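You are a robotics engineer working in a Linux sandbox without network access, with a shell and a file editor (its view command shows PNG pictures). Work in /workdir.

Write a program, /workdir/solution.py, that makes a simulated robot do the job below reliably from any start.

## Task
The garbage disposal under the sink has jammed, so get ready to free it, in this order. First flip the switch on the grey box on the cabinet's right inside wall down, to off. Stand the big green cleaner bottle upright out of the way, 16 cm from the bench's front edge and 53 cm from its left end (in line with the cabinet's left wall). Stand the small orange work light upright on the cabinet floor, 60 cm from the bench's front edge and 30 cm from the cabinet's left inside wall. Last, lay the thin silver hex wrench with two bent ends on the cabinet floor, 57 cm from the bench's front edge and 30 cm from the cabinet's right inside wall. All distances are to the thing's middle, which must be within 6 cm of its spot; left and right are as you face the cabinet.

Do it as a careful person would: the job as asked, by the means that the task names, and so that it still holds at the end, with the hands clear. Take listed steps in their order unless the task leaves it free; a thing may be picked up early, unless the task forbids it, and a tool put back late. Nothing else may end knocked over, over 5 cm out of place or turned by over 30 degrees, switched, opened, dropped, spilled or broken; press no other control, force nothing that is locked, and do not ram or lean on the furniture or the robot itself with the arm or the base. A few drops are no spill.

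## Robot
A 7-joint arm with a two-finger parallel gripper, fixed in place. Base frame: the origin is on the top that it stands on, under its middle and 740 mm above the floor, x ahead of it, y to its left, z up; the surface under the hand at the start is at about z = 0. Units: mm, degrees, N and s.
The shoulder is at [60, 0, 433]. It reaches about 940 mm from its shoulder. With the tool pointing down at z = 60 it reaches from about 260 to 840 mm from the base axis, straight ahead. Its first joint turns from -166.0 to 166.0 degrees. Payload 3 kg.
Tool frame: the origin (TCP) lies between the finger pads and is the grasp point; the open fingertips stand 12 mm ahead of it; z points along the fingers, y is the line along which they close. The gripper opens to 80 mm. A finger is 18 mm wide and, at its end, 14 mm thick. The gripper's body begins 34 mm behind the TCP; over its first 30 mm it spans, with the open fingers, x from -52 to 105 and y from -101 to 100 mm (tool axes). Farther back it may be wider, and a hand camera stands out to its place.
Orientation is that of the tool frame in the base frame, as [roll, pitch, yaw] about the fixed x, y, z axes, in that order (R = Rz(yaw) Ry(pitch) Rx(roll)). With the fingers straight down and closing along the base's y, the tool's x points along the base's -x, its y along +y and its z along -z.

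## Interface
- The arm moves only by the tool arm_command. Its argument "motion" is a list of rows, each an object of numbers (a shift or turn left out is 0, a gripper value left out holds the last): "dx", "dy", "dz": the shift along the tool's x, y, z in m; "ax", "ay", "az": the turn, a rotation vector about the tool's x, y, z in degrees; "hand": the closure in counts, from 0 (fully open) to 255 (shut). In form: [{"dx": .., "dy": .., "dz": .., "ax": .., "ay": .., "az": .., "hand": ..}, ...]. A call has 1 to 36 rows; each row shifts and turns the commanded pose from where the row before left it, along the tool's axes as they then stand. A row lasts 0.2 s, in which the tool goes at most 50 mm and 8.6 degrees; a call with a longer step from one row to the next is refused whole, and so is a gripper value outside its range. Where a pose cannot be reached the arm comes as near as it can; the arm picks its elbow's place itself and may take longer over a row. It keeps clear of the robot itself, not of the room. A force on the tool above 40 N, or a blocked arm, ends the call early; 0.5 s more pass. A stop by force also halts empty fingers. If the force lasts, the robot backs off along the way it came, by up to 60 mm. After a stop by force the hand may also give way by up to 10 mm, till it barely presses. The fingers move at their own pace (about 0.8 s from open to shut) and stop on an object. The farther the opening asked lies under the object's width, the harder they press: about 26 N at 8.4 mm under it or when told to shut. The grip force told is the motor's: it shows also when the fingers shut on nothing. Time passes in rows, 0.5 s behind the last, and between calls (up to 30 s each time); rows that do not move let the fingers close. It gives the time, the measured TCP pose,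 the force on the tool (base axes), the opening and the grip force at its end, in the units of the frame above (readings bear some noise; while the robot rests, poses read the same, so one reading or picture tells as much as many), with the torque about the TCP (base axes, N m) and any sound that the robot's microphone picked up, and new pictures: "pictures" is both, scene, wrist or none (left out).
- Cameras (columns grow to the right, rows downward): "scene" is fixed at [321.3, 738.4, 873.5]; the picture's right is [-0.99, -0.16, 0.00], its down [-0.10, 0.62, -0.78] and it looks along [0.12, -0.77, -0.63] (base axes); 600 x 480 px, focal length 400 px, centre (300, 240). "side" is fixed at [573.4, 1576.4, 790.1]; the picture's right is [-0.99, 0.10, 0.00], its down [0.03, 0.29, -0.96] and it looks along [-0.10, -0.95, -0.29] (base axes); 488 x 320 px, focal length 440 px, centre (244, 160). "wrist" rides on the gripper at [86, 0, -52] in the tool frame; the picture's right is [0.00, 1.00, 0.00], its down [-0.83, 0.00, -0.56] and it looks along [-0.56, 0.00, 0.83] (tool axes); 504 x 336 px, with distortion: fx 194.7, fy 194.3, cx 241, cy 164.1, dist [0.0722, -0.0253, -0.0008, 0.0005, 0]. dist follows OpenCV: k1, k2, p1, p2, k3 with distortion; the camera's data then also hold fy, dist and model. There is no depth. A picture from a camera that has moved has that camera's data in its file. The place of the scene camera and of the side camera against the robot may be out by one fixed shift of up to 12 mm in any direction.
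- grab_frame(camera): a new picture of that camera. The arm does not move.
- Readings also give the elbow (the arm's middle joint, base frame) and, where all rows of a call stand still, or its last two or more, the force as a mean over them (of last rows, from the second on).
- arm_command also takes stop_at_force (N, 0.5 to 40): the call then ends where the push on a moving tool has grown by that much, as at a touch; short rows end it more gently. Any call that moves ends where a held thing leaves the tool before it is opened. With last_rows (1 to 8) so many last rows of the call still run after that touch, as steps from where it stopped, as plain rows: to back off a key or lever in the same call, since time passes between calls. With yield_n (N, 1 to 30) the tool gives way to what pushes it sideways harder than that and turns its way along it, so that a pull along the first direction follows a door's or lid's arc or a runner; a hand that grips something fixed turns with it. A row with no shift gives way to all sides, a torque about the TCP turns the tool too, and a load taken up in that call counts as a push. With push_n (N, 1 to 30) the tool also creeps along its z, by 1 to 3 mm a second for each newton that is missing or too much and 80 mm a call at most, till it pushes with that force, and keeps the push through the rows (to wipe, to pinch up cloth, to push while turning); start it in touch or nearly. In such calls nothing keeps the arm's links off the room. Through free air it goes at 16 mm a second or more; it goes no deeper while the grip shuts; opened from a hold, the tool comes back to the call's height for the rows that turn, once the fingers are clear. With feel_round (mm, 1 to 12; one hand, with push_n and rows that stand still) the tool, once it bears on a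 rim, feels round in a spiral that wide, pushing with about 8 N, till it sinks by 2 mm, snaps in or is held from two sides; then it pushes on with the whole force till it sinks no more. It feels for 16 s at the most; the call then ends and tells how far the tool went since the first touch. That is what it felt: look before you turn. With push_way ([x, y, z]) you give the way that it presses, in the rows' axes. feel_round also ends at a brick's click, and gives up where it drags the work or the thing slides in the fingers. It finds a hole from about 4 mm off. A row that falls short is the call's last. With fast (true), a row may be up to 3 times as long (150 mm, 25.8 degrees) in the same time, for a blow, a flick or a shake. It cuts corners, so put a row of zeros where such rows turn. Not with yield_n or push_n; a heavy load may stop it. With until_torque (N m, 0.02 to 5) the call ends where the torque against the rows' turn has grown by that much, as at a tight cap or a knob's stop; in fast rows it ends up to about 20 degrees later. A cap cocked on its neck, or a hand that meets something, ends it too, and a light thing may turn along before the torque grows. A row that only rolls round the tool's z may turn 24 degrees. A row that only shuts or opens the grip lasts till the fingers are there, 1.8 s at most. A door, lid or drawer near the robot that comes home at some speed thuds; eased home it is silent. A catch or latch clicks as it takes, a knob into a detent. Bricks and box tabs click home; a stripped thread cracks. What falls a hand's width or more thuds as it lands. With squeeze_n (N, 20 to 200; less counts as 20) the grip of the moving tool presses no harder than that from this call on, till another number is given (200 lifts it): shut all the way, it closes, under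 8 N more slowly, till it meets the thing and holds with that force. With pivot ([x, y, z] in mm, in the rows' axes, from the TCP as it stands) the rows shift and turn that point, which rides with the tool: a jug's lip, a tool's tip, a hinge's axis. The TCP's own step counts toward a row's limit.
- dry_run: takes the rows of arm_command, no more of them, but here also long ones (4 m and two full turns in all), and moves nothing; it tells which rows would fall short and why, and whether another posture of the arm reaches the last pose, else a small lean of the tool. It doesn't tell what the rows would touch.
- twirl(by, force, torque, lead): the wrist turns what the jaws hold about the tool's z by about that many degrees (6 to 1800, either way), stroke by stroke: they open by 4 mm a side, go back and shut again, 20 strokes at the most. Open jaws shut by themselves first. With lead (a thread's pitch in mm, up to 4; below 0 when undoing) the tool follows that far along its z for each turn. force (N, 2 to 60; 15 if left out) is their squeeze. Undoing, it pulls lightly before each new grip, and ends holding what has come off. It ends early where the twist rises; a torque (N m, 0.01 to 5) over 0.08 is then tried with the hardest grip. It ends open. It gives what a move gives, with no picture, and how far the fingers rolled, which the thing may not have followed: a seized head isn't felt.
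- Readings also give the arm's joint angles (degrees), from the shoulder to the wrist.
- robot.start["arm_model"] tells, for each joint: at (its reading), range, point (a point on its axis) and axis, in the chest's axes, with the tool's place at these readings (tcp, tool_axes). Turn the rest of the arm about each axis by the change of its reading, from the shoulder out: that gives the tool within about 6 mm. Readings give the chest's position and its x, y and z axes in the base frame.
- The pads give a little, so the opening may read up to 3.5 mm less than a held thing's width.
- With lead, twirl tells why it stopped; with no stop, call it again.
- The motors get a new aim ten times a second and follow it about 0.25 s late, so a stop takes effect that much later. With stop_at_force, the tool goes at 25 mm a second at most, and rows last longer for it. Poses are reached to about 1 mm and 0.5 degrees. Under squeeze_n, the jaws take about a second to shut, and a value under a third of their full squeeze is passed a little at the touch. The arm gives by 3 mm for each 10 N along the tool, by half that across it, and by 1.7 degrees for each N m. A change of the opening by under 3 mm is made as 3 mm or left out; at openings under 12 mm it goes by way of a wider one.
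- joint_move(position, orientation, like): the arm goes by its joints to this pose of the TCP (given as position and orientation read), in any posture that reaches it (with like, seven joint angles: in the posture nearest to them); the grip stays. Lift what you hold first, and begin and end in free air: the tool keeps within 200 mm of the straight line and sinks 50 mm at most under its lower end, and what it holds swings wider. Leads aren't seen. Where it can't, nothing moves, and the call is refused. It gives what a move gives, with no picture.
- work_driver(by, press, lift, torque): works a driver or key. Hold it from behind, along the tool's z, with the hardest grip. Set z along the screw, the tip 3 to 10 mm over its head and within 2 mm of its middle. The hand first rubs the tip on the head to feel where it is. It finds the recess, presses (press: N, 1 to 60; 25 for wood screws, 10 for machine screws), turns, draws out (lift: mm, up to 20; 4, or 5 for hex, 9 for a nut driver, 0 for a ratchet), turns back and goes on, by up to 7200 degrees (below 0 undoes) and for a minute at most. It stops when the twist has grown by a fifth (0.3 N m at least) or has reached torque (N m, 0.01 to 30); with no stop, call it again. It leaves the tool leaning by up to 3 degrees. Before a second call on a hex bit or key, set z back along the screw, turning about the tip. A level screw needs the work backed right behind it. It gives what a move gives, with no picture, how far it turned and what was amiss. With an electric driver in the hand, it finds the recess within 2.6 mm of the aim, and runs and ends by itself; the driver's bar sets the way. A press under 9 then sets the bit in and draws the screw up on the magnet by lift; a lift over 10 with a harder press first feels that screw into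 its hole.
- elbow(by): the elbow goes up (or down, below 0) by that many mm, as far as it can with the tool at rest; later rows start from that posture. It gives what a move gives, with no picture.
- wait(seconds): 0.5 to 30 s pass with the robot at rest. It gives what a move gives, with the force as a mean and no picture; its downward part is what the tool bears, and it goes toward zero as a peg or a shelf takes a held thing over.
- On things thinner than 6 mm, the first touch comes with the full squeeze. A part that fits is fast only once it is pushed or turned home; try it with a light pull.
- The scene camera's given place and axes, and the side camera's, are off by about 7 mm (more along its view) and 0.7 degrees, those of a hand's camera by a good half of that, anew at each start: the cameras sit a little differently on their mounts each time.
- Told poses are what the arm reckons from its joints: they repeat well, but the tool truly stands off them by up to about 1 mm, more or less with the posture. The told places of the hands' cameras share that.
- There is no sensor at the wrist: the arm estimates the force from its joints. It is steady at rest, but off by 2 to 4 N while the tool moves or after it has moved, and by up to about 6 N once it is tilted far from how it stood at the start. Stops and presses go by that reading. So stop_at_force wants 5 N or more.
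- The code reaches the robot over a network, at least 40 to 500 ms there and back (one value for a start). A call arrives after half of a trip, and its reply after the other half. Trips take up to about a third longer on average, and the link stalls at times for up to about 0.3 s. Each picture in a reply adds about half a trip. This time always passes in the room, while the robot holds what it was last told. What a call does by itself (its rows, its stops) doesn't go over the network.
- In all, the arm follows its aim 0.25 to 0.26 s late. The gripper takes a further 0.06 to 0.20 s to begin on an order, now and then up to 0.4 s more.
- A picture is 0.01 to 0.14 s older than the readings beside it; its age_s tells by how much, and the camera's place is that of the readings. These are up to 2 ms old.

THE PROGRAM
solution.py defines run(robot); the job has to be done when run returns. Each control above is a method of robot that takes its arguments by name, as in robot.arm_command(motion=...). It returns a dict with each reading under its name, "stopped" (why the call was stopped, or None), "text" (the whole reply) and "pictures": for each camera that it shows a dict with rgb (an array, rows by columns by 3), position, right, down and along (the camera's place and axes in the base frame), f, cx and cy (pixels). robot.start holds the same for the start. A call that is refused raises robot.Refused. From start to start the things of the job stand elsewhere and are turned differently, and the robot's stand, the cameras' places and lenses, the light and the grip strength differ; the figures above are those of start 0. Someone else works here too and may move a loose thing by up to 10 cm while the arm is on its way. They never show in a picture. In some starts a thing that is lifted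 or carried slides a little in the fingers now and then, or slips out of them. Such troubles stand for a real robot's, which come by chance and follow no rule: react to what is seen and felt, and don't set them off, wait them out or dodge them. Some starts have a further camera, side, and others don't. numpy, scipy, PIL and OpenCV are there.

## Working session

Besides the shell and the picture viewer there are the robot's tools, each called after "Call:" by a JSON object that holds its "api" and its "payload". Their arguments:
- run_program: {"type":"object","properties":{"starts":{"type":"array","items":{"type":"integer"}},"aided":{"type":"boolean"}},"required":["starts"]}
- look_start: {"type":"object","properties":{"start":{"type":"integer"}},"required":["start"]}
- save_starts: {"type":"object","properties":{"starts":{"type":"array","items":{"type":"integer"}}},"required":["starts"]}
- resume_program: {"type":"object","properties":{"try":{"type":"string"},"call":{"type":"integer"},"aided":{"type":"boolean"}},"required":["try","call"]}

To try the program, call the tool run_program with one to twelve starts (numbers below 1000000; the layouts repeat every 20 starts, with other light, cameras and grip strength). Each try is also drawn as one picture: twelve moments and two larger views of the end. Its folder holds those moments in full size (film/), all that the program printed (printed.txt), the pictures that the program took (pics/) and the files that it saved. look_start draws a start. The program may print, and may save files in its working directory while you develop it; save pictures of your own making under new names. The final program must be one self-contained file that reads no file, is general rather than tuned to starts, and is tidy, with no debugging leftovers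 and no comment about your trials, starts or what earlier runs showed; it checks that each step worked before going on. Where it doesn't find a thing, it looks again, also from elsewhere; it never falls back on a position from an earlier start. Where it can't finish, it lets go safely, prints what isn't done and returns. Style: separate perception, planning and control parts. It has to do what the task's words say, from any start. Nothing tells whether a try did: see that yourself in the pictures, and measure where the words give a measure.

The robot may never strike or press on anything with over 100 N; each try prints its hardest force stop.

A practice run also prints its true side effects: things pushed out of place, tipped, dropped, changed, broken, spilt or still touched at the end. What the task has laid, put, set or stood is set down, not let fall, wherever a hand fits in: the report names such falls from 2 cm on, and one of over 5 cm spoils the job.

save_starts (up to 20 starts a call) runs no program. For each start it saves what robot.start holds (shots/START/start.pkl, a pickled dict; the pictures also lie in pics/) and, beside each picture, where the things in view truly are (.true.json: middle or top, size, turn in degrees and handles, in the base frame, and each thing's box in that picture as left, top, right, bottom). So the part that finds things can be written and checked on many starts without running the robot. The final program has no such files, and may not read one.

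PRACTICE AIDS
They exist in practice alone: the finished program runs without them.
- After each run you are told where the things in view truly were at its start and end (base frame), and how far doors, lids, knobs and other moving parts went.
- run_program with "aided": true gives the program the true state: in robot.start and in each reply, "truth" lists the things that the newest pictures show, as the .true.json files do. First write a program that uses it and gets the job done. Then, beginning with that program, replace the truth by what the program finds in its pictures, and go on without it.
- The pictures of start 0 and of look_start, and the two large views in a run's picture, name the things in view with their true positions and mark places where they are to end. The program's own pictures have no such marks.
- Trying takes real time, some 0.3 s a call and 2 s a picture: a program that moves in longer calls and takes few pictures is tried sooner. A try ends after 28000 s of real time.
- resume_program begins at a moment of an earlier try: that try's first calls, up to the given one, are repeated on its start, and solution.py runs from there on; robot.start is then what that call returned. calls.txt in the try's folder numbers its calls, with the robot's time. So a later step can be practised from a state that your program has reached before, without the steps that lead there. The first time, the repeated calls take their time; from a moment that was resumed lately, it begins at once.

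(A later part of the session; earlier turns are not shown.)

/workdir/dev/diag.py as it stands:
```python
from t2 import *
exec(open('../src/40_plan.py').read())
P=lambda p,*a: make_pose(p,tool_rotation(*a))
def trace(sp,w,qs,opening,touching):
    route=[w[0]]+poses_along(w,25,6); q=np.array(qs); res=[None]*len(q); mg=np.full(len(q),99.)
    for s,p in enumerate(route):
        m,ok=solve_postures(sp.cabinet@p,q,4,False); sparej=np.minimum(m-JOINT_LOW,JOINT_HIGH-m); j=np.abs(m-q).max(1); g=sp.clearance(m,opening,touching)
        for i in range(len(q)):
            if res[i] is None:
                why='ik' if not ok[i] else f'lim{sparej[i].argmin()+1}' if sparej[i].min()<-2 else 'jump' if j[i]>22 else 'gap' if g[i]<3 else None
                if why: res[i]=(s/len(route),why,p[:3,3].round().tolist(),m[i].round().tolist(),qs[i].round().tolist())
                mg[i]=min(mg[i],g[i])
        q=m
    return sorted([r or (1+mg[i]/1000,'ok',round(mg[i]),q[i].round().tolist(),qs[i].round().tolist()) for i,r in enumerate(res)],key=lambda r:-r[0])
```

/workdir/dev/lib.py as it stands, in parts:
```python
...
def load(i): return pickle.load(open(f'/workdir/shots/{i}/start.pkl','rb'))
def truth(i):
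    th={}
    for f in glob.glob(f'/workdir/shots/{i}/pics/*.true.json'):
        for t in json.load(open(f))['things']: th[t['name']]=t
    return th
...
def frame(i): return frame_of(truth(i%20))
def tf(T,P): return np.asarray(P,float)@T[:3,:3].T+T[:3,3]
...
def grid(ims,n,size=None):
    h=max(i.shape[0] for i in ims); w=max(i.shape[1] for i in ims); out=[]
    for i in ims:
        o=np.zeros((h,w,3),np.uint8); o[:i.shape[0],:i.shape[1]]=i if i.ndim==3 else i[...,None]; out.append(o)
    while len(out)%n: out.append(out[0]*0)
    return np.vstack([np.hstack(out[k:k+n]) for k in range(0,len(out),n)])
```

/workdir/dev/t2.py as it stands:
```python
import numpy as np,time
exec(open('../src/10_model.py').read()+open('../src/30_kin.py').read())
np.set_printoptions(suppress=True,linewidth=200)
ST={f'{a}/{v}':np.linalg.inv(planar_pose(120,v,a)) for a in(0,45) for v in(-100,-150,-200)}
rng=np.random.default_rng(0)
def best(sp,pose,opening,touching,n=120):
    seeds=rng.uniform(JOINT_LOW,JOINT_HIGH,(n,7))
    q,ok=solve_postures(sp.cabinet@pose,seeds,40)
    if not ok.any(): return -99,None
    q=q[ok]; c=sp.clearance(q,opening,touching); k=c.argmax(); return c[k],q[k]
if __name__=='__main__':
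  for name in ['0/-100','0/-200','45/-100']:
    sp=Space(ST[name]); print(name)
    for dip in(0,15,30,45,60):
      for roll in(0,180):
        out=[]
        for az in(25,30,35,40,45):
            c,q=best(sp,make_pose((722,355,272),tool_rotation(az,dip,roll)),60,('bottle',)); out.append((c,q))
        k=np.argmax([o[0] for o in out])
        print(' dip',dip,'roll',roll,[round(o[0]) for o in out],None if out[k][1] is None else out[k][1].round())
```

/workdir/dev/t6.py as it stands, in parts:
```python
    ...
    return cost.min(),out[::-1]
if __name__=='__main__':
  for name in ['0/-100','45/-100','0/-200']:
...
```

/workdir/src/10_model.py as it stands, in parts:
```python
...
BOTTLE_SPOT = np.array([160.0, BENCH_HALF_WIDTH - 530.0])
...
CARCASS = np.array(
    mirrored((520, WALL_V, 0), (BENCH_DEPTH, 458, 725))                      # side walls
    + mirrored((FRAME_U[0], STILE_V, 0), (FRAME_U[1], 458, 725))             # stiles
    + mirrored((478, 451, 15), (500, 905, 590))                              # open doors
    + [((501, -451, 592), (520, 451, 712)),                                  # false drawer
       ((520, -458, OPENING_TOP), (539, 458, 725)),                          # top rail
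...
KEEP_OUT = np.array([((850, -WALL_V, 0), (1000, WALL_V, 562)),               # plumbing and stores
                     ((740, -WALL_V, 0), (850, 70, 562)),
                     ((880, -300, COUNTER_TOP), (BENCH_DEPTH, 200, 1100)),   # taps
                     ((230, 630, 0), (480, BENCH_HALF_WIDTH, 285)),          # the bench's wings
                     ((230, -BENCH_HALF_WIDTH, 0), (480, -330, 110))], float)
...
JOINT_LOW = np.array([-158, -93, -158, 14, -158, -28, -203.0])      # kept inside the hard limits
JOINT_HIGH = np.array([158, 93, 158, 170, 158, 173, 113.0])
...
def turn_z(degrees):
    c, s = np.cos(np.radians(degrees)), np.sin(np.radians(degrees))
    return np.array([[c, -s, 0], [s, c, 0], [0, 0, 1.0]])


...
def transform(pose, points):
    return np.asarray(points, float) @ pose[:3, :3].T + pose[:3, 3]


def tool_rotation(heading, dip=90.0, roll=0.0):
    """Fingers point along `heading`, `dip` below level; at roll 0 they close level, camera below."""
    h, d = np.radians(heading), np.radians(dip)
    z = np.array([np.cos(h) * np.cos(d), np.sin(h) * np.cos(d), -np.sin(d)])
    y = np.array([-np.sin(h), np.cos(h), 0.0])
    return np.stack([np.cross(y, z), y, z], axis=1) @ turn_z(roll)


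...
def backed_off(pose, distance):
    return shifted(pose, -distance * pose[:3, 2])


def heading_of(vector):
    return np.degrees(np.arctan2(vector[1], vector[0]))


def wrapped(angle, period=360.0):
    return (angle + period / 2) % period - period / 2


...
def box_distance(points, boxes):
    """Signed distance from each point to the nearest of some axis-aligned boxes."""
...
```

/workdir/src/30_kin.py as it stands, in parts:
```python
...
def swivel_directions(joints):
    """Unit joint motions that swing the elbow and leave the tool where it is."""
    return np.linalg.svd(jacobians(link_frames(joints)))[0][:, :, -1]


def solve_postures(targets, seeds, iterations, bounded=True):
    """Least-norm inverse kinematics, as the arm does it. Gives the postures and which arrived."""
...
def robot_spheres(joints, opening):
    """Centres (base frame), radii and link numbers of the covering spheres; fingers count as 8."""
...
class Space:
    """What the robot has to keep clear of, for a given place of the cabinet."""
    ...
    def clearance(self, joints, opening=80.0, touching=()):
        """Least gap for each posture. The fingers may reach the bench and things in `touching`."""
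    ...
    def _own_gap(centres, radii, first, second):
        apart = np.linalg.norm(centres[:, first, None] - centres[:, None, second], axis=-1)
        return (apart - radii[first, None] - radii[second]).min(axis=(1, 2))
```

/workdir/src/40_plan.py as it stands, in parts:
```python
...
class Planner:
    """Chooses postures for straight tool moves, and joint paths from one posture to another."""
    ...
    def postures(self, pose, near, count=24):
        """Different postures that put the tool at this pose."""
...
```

View /workdir/start0/pics/000_scene.png

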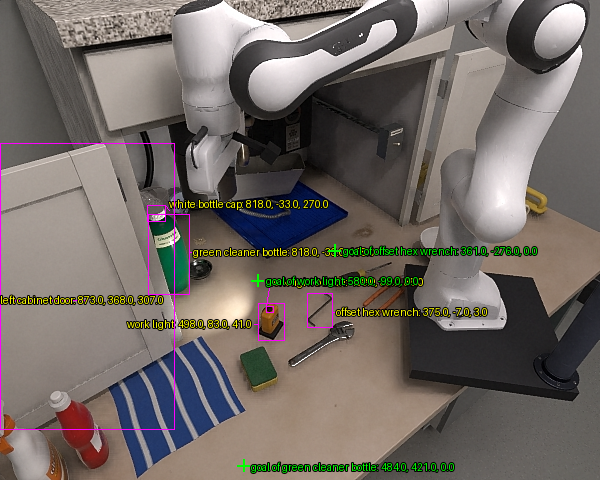

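```bash
cd /workdir; ls runs/003_start15 runs/003_start15/pics runs/004_start15 runs/004_start15/pics; cat shots/0/pics/000_scene.true.json | head -c 3500; python3 -c "
import sys; sys.path.insert(0,'dev')
from lib import *
s=load(0); print(s.keys()); print(s['text']); print({k:v for k,v in s['pictures']['wrist'].items() if k!='rgb'})"
```

```text
runs/003_start15:
calls.txt
film
film.png
pics
printed.txt
solution.py

runs/003_start15/pics:
000_scene.json
000_scene.png
000_side.json
000_side.png
000_wrist.json
000_wrist.png
001_wrist.json
001_wrist.png
002_wrist.json
002_wrist.png
003_wrist.json
003_wrist.png
005_scene.json
005_scene.png
005_wrist.json
005_wrist.png
007_wrist.json
007_wrist.png
009_wrist.json
009_wrist.png
010_scene.json
010_scene.png
010_wrist.json
010_wrist.png
011_wrist.json
011_wrist.png
012_wrist.json
012_wrist.png
013_wrist.json
013_wrist.png
015_side.json
015_side.png

runs/004_start15:
calls.txt
film
film.png
pics
printed.txt
solution.py

runs/004_start15/pics:
000_scene.json
000_scene.png
000_side.json
000_side.png
000_wrist.json
000_wrist.png
002_wrist.json
002_wrist.png
003_wrist.json
003_wrist.png
005_wrist.json
005_wrist.png
027_scene.json
027_scene.png
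027_wrist.json
027_wrist.png
{"time_s": 0.0, "things": [{"name": "green cleaner bottle", "centre": [818.0, -33.0, 138.0], "size": [104.0, 104.0, 276.0], "yaw": 97.0, "tilt": 0, "foot_top_z": [0.0, 276.0], "box": [148, 214, 189, 294]}, {"name": "bench front strip", "top": [145.0, 138.0, 0.0], "size": [1800.0, 240.0], "yaw": -135.0}, {"name": "work light", "centre": [498.0, 83.0, 41.0], "size": [60.0, 50.0, 82.0], "yaw": -107.0, "tilt": 0, "foot_top_z": [0.0, 82.0], "box": [258, 303, 284, 340]}, {"name": "sink cabinet floor", "top": [410.0, -269.0, 0.0], "size": [560.0, 110.0], "yaw": -135.0}, {"name": "offset hex wrench", "centre": [375.0, -7.0, 3.0], "size": [117.0, 56.0, 6.0], "yaw": -123.0, "tilt": 0, "foot_top_z": [0.0, 6.0], "box": [307, 293, 332, 327]}, {"name": "white bottle cap", "centre": [818.0, -33.0, 270.0], "size": [43.0, 43.0, 20.0], "yaw": 97.0, "tilt": 0, "foot_top_z": [260.0, 280.0], "box": [147, 205, 165, 221]}, {"name": "work light button", "centre": [498.0, 83.0, 85.0], "handles": [[498.0, 83.0, 87.0]], "moves": "slides", "axis": [0.0, 0.0, -1.0], "now": -0.0, "shut_open": [0.0, 3.0], "box": [266, 306, 273, 312]}, {"name": "left cabinet door", "centre": [873.0, 368.0, 307.0], "handles": [[1032.0, 486.0, 295.0]], "moves": "turns", "axis": [0.0, 0.0, -1.0], "pivot": [729.0, 192.0, 0.0], "now": 177.0, "shut_open": [0.0, 178.0], "box": [0, 143, 174, 429]}]}dict_keys(['stopped', 'text', 'clock', 'position', 'orientation', 'ft_force', 'ft_torque', 'gripper_width', 'grasp_force', 'joint angles', 'elbow', 'chest position', 'chest axes', 'pictures', 'arm_model'])
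clock: 0.0
position: [551.4, 147.8, 497.3]
orientation: [180.0, 0.0, -179.9]
ft_force: [0.0, 0.0, 0.0]
ft_torque: [0.0, 0.0, 0.0]
gripper_width: 80.1
grasp_force: 0.0
joint angles: [10.7, -8.3, 5.7, 118.2, 0.9, 70.1, 16.0]
elbow: [93.9, 15.0, 757.9]
chest position: [-0.1, 0.1, 433.1]
chest axes: [[1.0, 0.0, 0.0], [0.0, 1.0, 0.0], [0.0, 0.0, 1.0]]
{'position': array([464.5, 148.2, 549.4]), 'right': array([-0.0018,  1.    ,  0.0011]), 'down': array([8.273e-01, 8.000e-04, 5.618e-01]), 'along': array([ 0.5618,  0.0019, -0.8273]), 'f': 194.7, 'cx': 241.0, 'cy': 164.1, 'fy': 194.3, 'dist': array([ 0.0722, -0.0253, -0.0008,  0.0005,  0.    ]), 'model': 'radial', 'age_s': 0.052}
```

```bash
cd /workdir/dev; cat > t7.py <<'E'
from diag import *
import sys
def beam(sp,starts,rots,route,opening,touching,sw,width=150):
    q=np.array(starts); R=np.array(rots); cost=np.zeros(len(q)); hist=[]
    for *p,back,f in route:
        moves=list(itertools.product((-6,0,6),sw)) if f else [(0,0)]
        n=swivel_directions(q)
        par=np.tile(np.arange(len(q)),len(moves)); 
        seeds=np.concatenate([q+s*n for _,s in moves]); Rn=np.concatenate([turn_z(h)@R for h,_ in moves]); ex=np.repeat([abs(h)*0.1+abs(s)*1.0 for h,s in moves],len(q))
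        T=np.tile(np.eye(4),(len(par),1,1)); T[:,:3,:3]=Rn; T[:,:3,3]=p-back*Rn[:,:,2]
        m,ok=solve_postures(sp.cabinet@T,seeds,4,False)
        spare=np.minimum(m-JOINT_LOW,JOINT_HIGH-m).min(1); jump=np.abs(m-seeds).max(1); g=sp.clearance(m,opening,touching)
        ok&=(spare>-2)&(jump<18)&(g>2)
        c=cost[par]+ex+np.clip(35-g,0,60)**2/20+2*np.maximum(6-spare,0)+np.maximum(jump-8,0)
        idx=np.flatnonzero(ok)
        if not len(idx): return len(hist),None
        idx=idx[np.argsort(c[idx])]; _,first=np.unique(np.round(m[idx]/12),axis=0,return_index=True); idx=idx[np.sort(first)][:width]
        q,R,cost=m[idx],Rn[idx],c[idx]; hist.append((par[idx],q,g[idx],R,ex[idx]))
    k=cost.argmin(); out=[]
    for par,qq,g,R,ex in hist[::-1]: out.append((qq[k],g[k],heading_of(R[k][:,2]),ex[k]>2)); k=par[k]
    return cost.min(),out[::-1]
def steps(w):
    w=np.array(w,float); out=[w[0]]
    for a,b in zip(w[:-1],w[1:]):
        n=int(np.ceil(np.linalg.norm(b[:4]-a[:4])/25)); out+=[[*(a+(b-a)*t/n)[:4],b[4]] for t in range(1,n+1)]
    return np.array(out)
if __name__=='__main__':
  for name in ST:
    sp=Space(ST[name]); pl=Planner(sp); print(name)
    for dip,roll in((0,180),(15,180),(30,0),(45,0)):
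      for lift in(40,105):
        g=(722,355)
        r=steps([(*g,271,90,0),(*g,271,0,0),(*g,299,0,0),(620,340,299,0,1),(570,335,271+lift,0,1),(450,340,271+lift,0,1),(300,420,271+lift,0,1),(*BOTTLE_SPOT,300,0,1),(*BOTTLE_SPOT,271,0,0),(*BOTTLE_SPOT,271,45,0),(*BOTTLE_SPOT,330,45,0)])
        qs=[];rs=[]
        for az in(30,34):
            f=pl.postures(backed_off(P((*g,271),az,dip,roll),90),np.zeros(7),40); qs+=f; rs+=[tool_rotation(az,dip,roll)]*len(f)
        if not qs: continue
        res=[]
        for sw in((0,),(-12,0,12)):
            t=time.time(); c,out=beam(sp,qs,rs,r,60,('bottle',),sw)
            res.append(f'fail@{c}/{len(r)}' if out is None else f'c{c:.0f} min{min(o[1] for o in out):.0f} sw{sum(o[3] for o in out)} head{out[-1][2]:.0f} t{time.time()-t:.1f}')
        print('  ',dip,roll,lift,res)
E
python3 t7.py
```

```text
0/-100
   0 180 40 ['fail@36/40', 'c275 min16 sw7 head66 t1.1']
   0 180 105 ['fail@34/42', 'c216 min16 sw2 head24 t1.2']
   30 0 40 ['c469 min12 sw0 head100 t0.1', 'c453 min12 sw1 head46 t0.6']
   30 0 105 ['fail@23/42', 'fail@30/42']
   45 0 40 ['c462 min3 sw0 head114 t0.2', 'c415 min3 sw2 head120 t1.1']
   45 0 105 ['fail@5/42', 'fail@5/42']
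0/-150
   0 180 40 ['fail@35/40', 'c204 min16 sw6 head72 t1.1']
   0 180 105 ['c366 min9 sw0 head72 t0.2', 'c218 min16 sw4 head72 t1.3']
   15 180 40 ['fail@6/40', 'fail@6/40']
   15 180 105 ['fail@6/42', 'fail@6/42']
   30 0 40 ['fail@31/40', 'c318 min9 sw6 head154 t0.8']
   30 0 105 ['fail@18/42', 'c436 min8 sw5 head118 t0.7']
   45 0 40 ['c290 min5 sw0 head114 t0.3', 'c290 min5 sw0 head114 t1.3']
   45 0 105 ['c451 min5 sw0 head90 t0.1', 'c451 min5 sw0 head90 t1.4']
0/-200
   0 180 40 ['c346 min12 sw0 head76 t0.2', 'c160 min16 sw3 head66 t1.2']
   0 180 105 ['c489 min4 sw0 head78 t0.2', 'c158 min16 sw2 head72 t1.3']
   15 180 40 ['fail@27/40', 'c230 min14 sw5 head72 t1.1']
   15 180 105 ['fail@34/42', 'c247 min6 sw3 head72 t1.3']
   30 0 40 ['c537 min4 sw0 head172 t0.1', 'c272 min7 sw5 head148 t1.1']
   30 0 105 ['c639 min3 sw0 head166 t0.1', 'c338 min6 sw4 head148 t1.2']
   45 0 40 ['c252 min5 sw0 head100 t0.4', 'c252 min5 sw0 head100 t1.4']
   45 0 105 ['c386 min5 sw0 head108 t0.2', 'c371 min5 sw2 head112 t1.5']
45/-100
   0 180 40 ['c334 min13 sw0 head-24 t0.1', 'c268 min15 sw3 head-12 t1.1']
   0 180 105 ['fail@23/42', 'c331 min15 sw5 head-18 t1.2']
   30 0 40 ['c212 min5 sw0 head148 t0.2', 'c212 min5 sw0 head148 t1.2']
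   30 0 105 ['c212 min8 sw0 head148 t0.2', 'c213 min8 sw0 head160 t1.3']
   45 0 40 ['fail@4/40', 'fail@4/40']
   45 0 105 ['fail@3/42', 'fail@3/42']
45/-150
   0 180 40 ['c177 min16 sw0 head-6 t0.3', 'c177 min16 sw0 head-6 t1.2']
   0 180 105 ['c226 min16 sw0 head-12 t0.3', 'c217 min16 sw2 head30 t1.3']
   30 0 40 ['c224 min12 sw0 head124 t0.2', 'c194 min12 sw1 head142 t1.1']
   30 0 105 ['c239 min2 sw0 head142 t0.2', 'c212 min12 sw2 head154 t1.3']
   45 0 40 ['c334 min5 sw0 head114 t0.3', 'c329 min5 sw1 head114 t1.2']
   45 0 105 ['c433 min2 sw0 head114 t0.3', 'c418 min5 sw2 head120 t1.3']
45/-200
   0 180 40 ['c129 min16 sw0 head30 t0.3', 'c129 min16 sw0 head30 t1.3']
   0 180 105 ['c148 min16 sw0 head12 t0.4', 'c148 min16 sw0 head12 t1.4']
   15 180 40 ['fail@6/40', 'fail@6/40']
   15 180 105 ['fail@6/42', 'fail@6/42']
   30 0 40 ['c226 min12 sw0 head100 t0.1', 'c208 min12 sw1 head112 t1.1']
   30 0 105 ['c243 min6 sw0 head106 t0.2', 'c214 min7 sw1 head124 t1.3']
   45 0 40 ['c269 min5 sw0 head112 t0.4', 'c269 min5 sw0 head112 t1.3']
   45 0 105 ['c368 min5 sw0 head70 t0.3', 'c365 min5 sw0 head70 t1.4']
```

```bash
cd /workdir/dev; cat > t8.py <<'E'
from diag import *
from lib import *
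for i in range(20):
    th=truth(i); C=frame(i); Ci=np.linalg.inv(C); y0=heading_of(C[:3,0]); s=load(i); sp=Space(C)
    o=[i,round(-y0),tf(Ci,(0,0,0))[:2].round().tolist()]
    for n in('work light','offset hex wrench','green cleaner bottle'):
        if n in th: o+=[n[:5],tf(Ci,th[n]['centre'])[:2].round().tolist(),round(wrapped(th[n]['yaw']-y0))]
    print(*o,'tcp',tf(Ci,s['position']).round().tolist(),'gap',sp.clearance(s['joint angles'],80).round(),list(s['pictures']))
E
python3 t8.py
```

```text
0 45 [120.0, -200.0] work  [413.0, 211.0] -62 offse [390.0, 61.0] -78 green [722.0, 355.0] 142 tcp [405.0, 295.0, 497.0] gap [10.] ['scene', 'wrist', 'side']
1 0 [120.0, -150.0] work  [400.0, 216.0] -3 offse [399.0, 78.0] -2 green [722.0, 355.0] 142 tcp [783.0, -259.0, 680.0] gap [-2.] ['scene', 'wrist', 'side']
2 45 [120.0, -150.0] work  [434.0, 329.0] 177 offse [394.0, 98.0] -84 green [722.0, 355.0] 142 tcp [374.0, 172.0, 490.0] gap [41.] ['scene', 'wrist', 'side']
3 0 [120.0, -100.0] work  [447.0, 265.0] -167 offse [401.0, 136.0] 97 green [722.0, 355.0] 142 tcp [790.0, -147.0, 679.0] gap [-2.] ['scene', 'wrist', 'side']
4 0 [120.0, -100.0] work  [376.0, 177.0] 54 offse [390.0, 60.0] -78 green [722.0, 355.0] 142 tcp [784.0, -198.0, 680.0] gap [-2.] ['scene', 'wrist', 'side']
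5 45 [121.0, -100.0] work  [442.0, 246.0] -105 offse [391.0, 164.0] 0 green [722.0, 355.0] 142 tcp [408.0, 248.0, 497.0] gap [7.] ['scene', 'wrist', 'side']
6 45 [121.0, -100.0] work  [442.0, 311.0] -43 offse [398.0, 115.0] -112 green [722.0, 355.0] 142 tcp [414.0, 63.0, 528.0] gap [-20.] ['scene', 'wrist', 'side']
7 0 [120.0, -200.0] work  [424.0, 279.0] -163 offse [390.0, 60.0] -78 green [722.0, 355.0] 142 tcp [430.0, 244.0, 548.0] gap [3.] ['scene', 'wrist', 'side']
8 45 [120.0, -150.0] work  [459.0, 246.0] 49 offse [395.0, 126.0] -162 green [722.0, 355.0] 142 tcp [376.0, 220.0, 497.0] gap [39.] ['scene', 'wrist', 'side']
9 0 [120.0, -150.0] work  [396.0, 122.0] 136 offse [405.0, 17.0] 176 green [722.0, 355.0] 142 tcp [442.0, -245.0, 546.0] gap [-18.] ['scene', 'wrist', 'side']
10 0 [120.0, -150.0] work  [429.0, 310.0] 46 offse [400.0, 66.0] 73 green [722.0, 355.0] 142 tcp [446.0, -67.0, 531.0] gap [-13.] ['scene', 'wrist', 'side']
11 45 [120.0, -150.0] work  [391.0, 187.0] -176 offse [398.0, 81.0] 113 green [722.0, 355.0] 142 tcp [382.0, 217.0, 497.0] gap [32.] ['scene', 'wrist', 'side']
12 45 [121.0, -100.0] work  [445.0, 271.0] -86 offse [384.0, 44.0] 85 green [722.0, 355.0] 142 tcp [416.0, 241.0, 497.0] gap [-1.] ['scene', 'wrist', 'side']
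13 45 [121.0, -100.0] work  [430.0, 234.0] -8 offse [375.0, 112.0] -98 green [722.0, 355.0] 142 tcp [415.0, 62.0, 523.0] gap [-22.] ['scene', 'wrist', 'side']
14 45 [121.0, -100.0] work  [439.0, 265.0] 53 offse [377.0, 66.0] -105 green [722.0, 355.0] 142 tcp [383.0, 109.0, 504.0] gap [8.] ['scene', 'wrist', 'side']
15 0 [120.0, -100.0] work  [464.0, 331.0] 25 offse [397.0, 78.0] -121 green [722.0, 355.0] 142 tcp [442.0, -4.0, 543.0] gap [-9.] ['scene', 'wrist', 'side']
16 0 [120.0, -100.0] work  [444.0, 253.0] -140 offse [410.0, 81.0] 89 green [722.0, 355.0] 142 tcp [450.0, -164.0, 469.0] gap [-18.] ['scene', 'wrist', 'side']
17 45 [121.0, -100.0] work  [437.0, 307.0] 152 offse [401.0, 118.0] 167 green [722.0, 355.0] 142 tcp [303.0, 268.0, 527.0] gap [78.] ['scene', 'wrist', 'side']
18 0 [120.0, -100.0] work  [443.0, 324.0] -73 offse [404.0, 63.0] -49 green [722.0, 355.0] 142 tcp [448.0, -172.0, 470.0] gap [-16.] ['scene', 'wrist', 'side']
19 45 [121.0, -100.0] work  [442.0, 179.0] -6 offse [391.0, 60.0] -78 green [722.0, 355.0] 142 tcp [349.0, 152.0, 497.0] gap [-3.] ['scene', 'wrist', 'side']
```

```bash
cd /workdir/dev; python3 -c "
from lib import *
ims=[]
for i in (1,3,4):
    s=load(i); print(s['joint angles'])
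    for c in ('scene','side','wrist'):
        ims.append(s['pictures'][c]['rgb'][...,::-1] if c in s['pictures'] else np.zeros((10,10,3),np.uint8))
cv2.imwrite('../viz/a.png',grid(ims,3))"
```

```text
[-12.1, 17.6, 2.6, 57.8, -0.8, 104.7, -9.9]
[-0.8, 17.4, -4.9, 58.1, 1.5, 104.6, -5.1]
[-11.7, 17.5, 3.4, 57.9, -1.1, 104.7, -8.6]
```

View /workdir/viz/a.png

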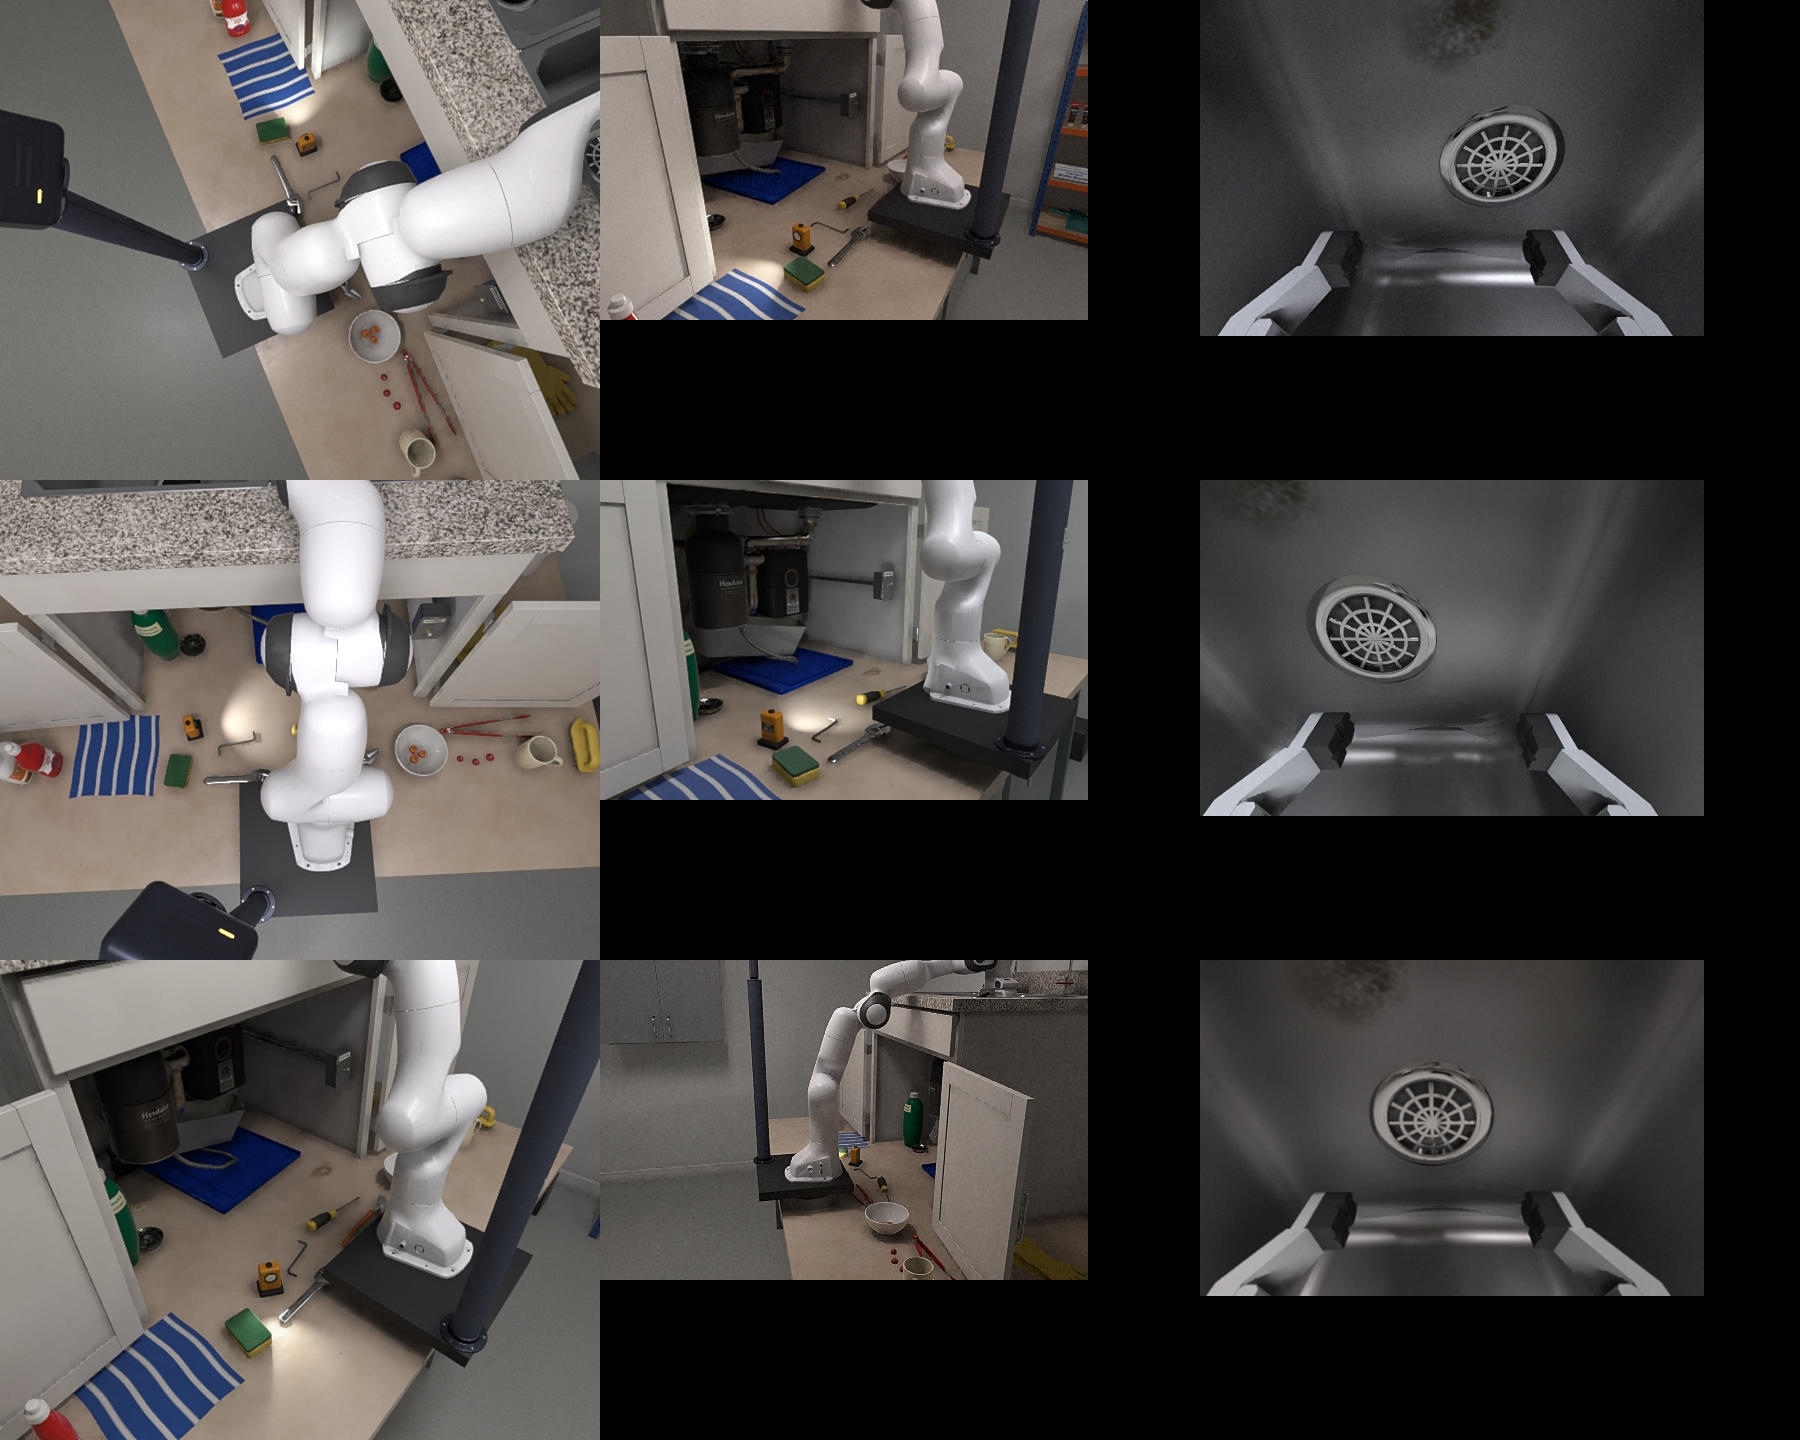

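```bash
cd /workdir/dev; cat > t9.py <<'E'
from diag import *
from lib import *
def why(sp,q,opening=80,n=2):
    c,r,l=robot_spheres(q,opening); loc=transform(np.linalg.inv(sp.cabinet),c)[0]
    B=np.concatenate([CARCASS,KEEP_OUT]); d=np.array([box_distance(loc,[b])-r for b in B]); out=[]
    for k in np.argsort(d.min(0))[:n]: out.append((round(d[:,k].min()),'link',int(l[k]),loc[k].round().tolist(),float(r[k]),'box',int(d[:,k].argmin())))
    wrist = (l >= 5) | ((l == 4) & (np.cumsum(l == 4) > 4))
    return out,'own',(sp._own_gap(c,r,wrist,l<=1)-10).round(),(sp._own_gap(c,r,l==7,l==4)+10).round()
if __name__=='__main__':
  for i in range(20):
    s=load(i); sp=Space(frame(i)); print(i,np.round(s['joint angles']),*why(sp,s['joint angles']))
E
python3 t9.py
```

```text
0 [ 11.  -8.   6. 118.   1.  70.  16.] [(20, 'link', 6, [457.0, 243.0, 619.0], 24.0, 'box', 6), (21, 'link', 7, [462.0, 238.0, 577.0], 21.0, 'box', 6)] own [316.] [79.]
1 [-12.  18.   3.  58.  -1. 105. -10.] [(8, 'link', 4, [487.0, -208.0, 830.0], 60.0, 'box', 8), (26, 'link', 3, [422.0, -196.0, 811.0], 60.0, 'box', 8)] own [401.] [84.]
2 [ 17. -38.  -8. 145.  -5.  73.  12.] [(51, 'link', 6, [426.0, 119.0, 612.0], 24.0, 'box', 6), (53, 'link', 7, [431.0, 115.0, 570.0], 21.0, 'box', 6)] own [198.] [80.]
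3 [ -1.  17.  -5.  58.   2. 105.  -5.] [(0, 'link', 7, [790.0, -66.0, 759.0], 21.0, 'box', 11), (0, 'link', 7, [790.0, -66.0, 734.0], 21.0, 'box', 11)] own [402.] [86.]
4 [-12.  18.   3.  58.  -1. 105.  -9.] [(8, 'link', 4, [487.0, -153.0, 831.0], 60.0, 'box', 8), (26, 'link', 3, [422.0, -143.0, 811.0], 60.0, 'box', 8)] own [400.] [85.]
5 [  5. -30.   1. 138.   1.  72.   6.] [(17, 'link', 6, [460.0, 196.0, 619.0], 24.0, 'box', 6), (18, 'link', 7, [465.0, 192.0, 577.0], 21.0, 'box', 6)] own [242.] [82.]
6 [-12. -52.  -5. 148.  -4.  84. -15.] [(9, 'link', 7, [471.0, 7.0, 607.0], 21.0, 'box', 6), (10, 'link', 6, [467.0, 11.0, 649.0], 24.0, 'box', 6)] own [153.] [80.]
7 [ 57. -10.   4. 112.   1.  77.  60.] [(13, 'link', 5, [430.0, 244.0, 744.0], 50.0, 'box', 8), (17, 'link', 5, [430.0, 244.0, 792.0], 52.0, 'box', 8)] own [329.] [84.]
8 [ 10. -30.   1. 139.   1.  72.  11.] [(49, 'link', 6, [428.0, 168.0, 619.0], 24.0, 'box', 6), (49, 'link', 7, [433.0, 163.0, 577.0], 21.0, 'box', 6)] own [240.] [80.]
9 [-12. -52.  -5. 145.  -4.  87. -15.] [(1, 'link', 5, [442.0, -245.0, 744.0], 50.0, 'box', 8), (6, 'link', 5, [442.0, -245.0, 792.0], 52.0, 'box', 8)] own [165.] [80.]
10 [  9. -53.   6. 148.   5.  85.  12.] [(-3, 'link', 5, [445.0, -67.0, 775.0], 52.0, 'box', 8), (-2, 'link', 5, [445.0, -67.0, 727.0], 50.0, 'box', 8)] own [153.] [80.]
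11 [  8. -30.   3. 138.   2.  72.  10.] [(42, 'link', 6, [435.0, 164.0, 619.0], 24.0, 'box', 6), (43, 'link', 7, [439.0, 160.0, 577.0], 21.0, 'box', 6)] own [239.] [81.]
12 [  0. -30.   4. 138.   2.  72.   3.] [(9, 'link', 6, [468.0, 189.0, 619.0], 24.0, 'box', 6), (11, 'link', 7, [473.0, 185.0, 577.0], 21.0, 'box', 6)] own [238.] [83.]
13 [-12. -53.  -5. 149.  -4.  84. -15.] [(8, 'link', 7, [472.0, 5.0, 603.0], 21.0, 'box', 6), (10, 'link', 6, [467.0, 10.0, 645.0], 24.0, 'box', 6)] own [150.] [80.]
14 [ -2. -53.  -5. 152.  -4.  81.  -4.] [(40, 'link', 7, [440.0, 53.0, 584.0], 21.0, 'box', 6), (41, 'link', 6, [436.0, 57.0, 626.0], 24.0, 'box', 6)] own [139.] [85.]
15 [ 11. -52.   6. 146.   5.  86.  15.] [(1, 'link', 5, [442.0, -4.0, 741.0], 50.0, 'box', 8), (5, 'link', 5, [442.0, -4.0, 789.0], 52.0, 'box', 8)] own [162.] [80.]
16 [  4. -55. -14. 157. -12.  78.  -1.] [(-8, 'link', 5, [450.0, -163.0, 715.0], 52.0, 'box', 8), (1, 'link', 5, [450.0, -163.0, 667.0], 50.0, 'box', 6)] own [109.] [84.]
17 [ 26. -38.  -3. 140.  -2.  78.  24.] [(118, 'link', 7, [374.0, 210.0, 571.0], 10.0, 'box', 6), (120, 'link', 7, [360.0, 211.0, 607.0], 21.0, 'box', 6)] own [228.] [78.]
18 [ -8. -53.  -6. 157.  -5.  76. -10.] [(-6, 'link', 5, [448.0, -172.0, 715.0], 52.0, 'box', 8), (3, 'link', 5, [448.0, -172.0, 667.0], 50.0, 'box', 6)] own [122.] [84.]
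19 [ -1. -53.   4. 153.   3.  80.   0.] [(76, 'link', 7, [405.0, 95.0, 577.0], 21.0, 'box', 6), (76, 'link', 6, [401.0, 100.0, 619.0], 24.0, 'box', 6)] own [141.] [83.]
```

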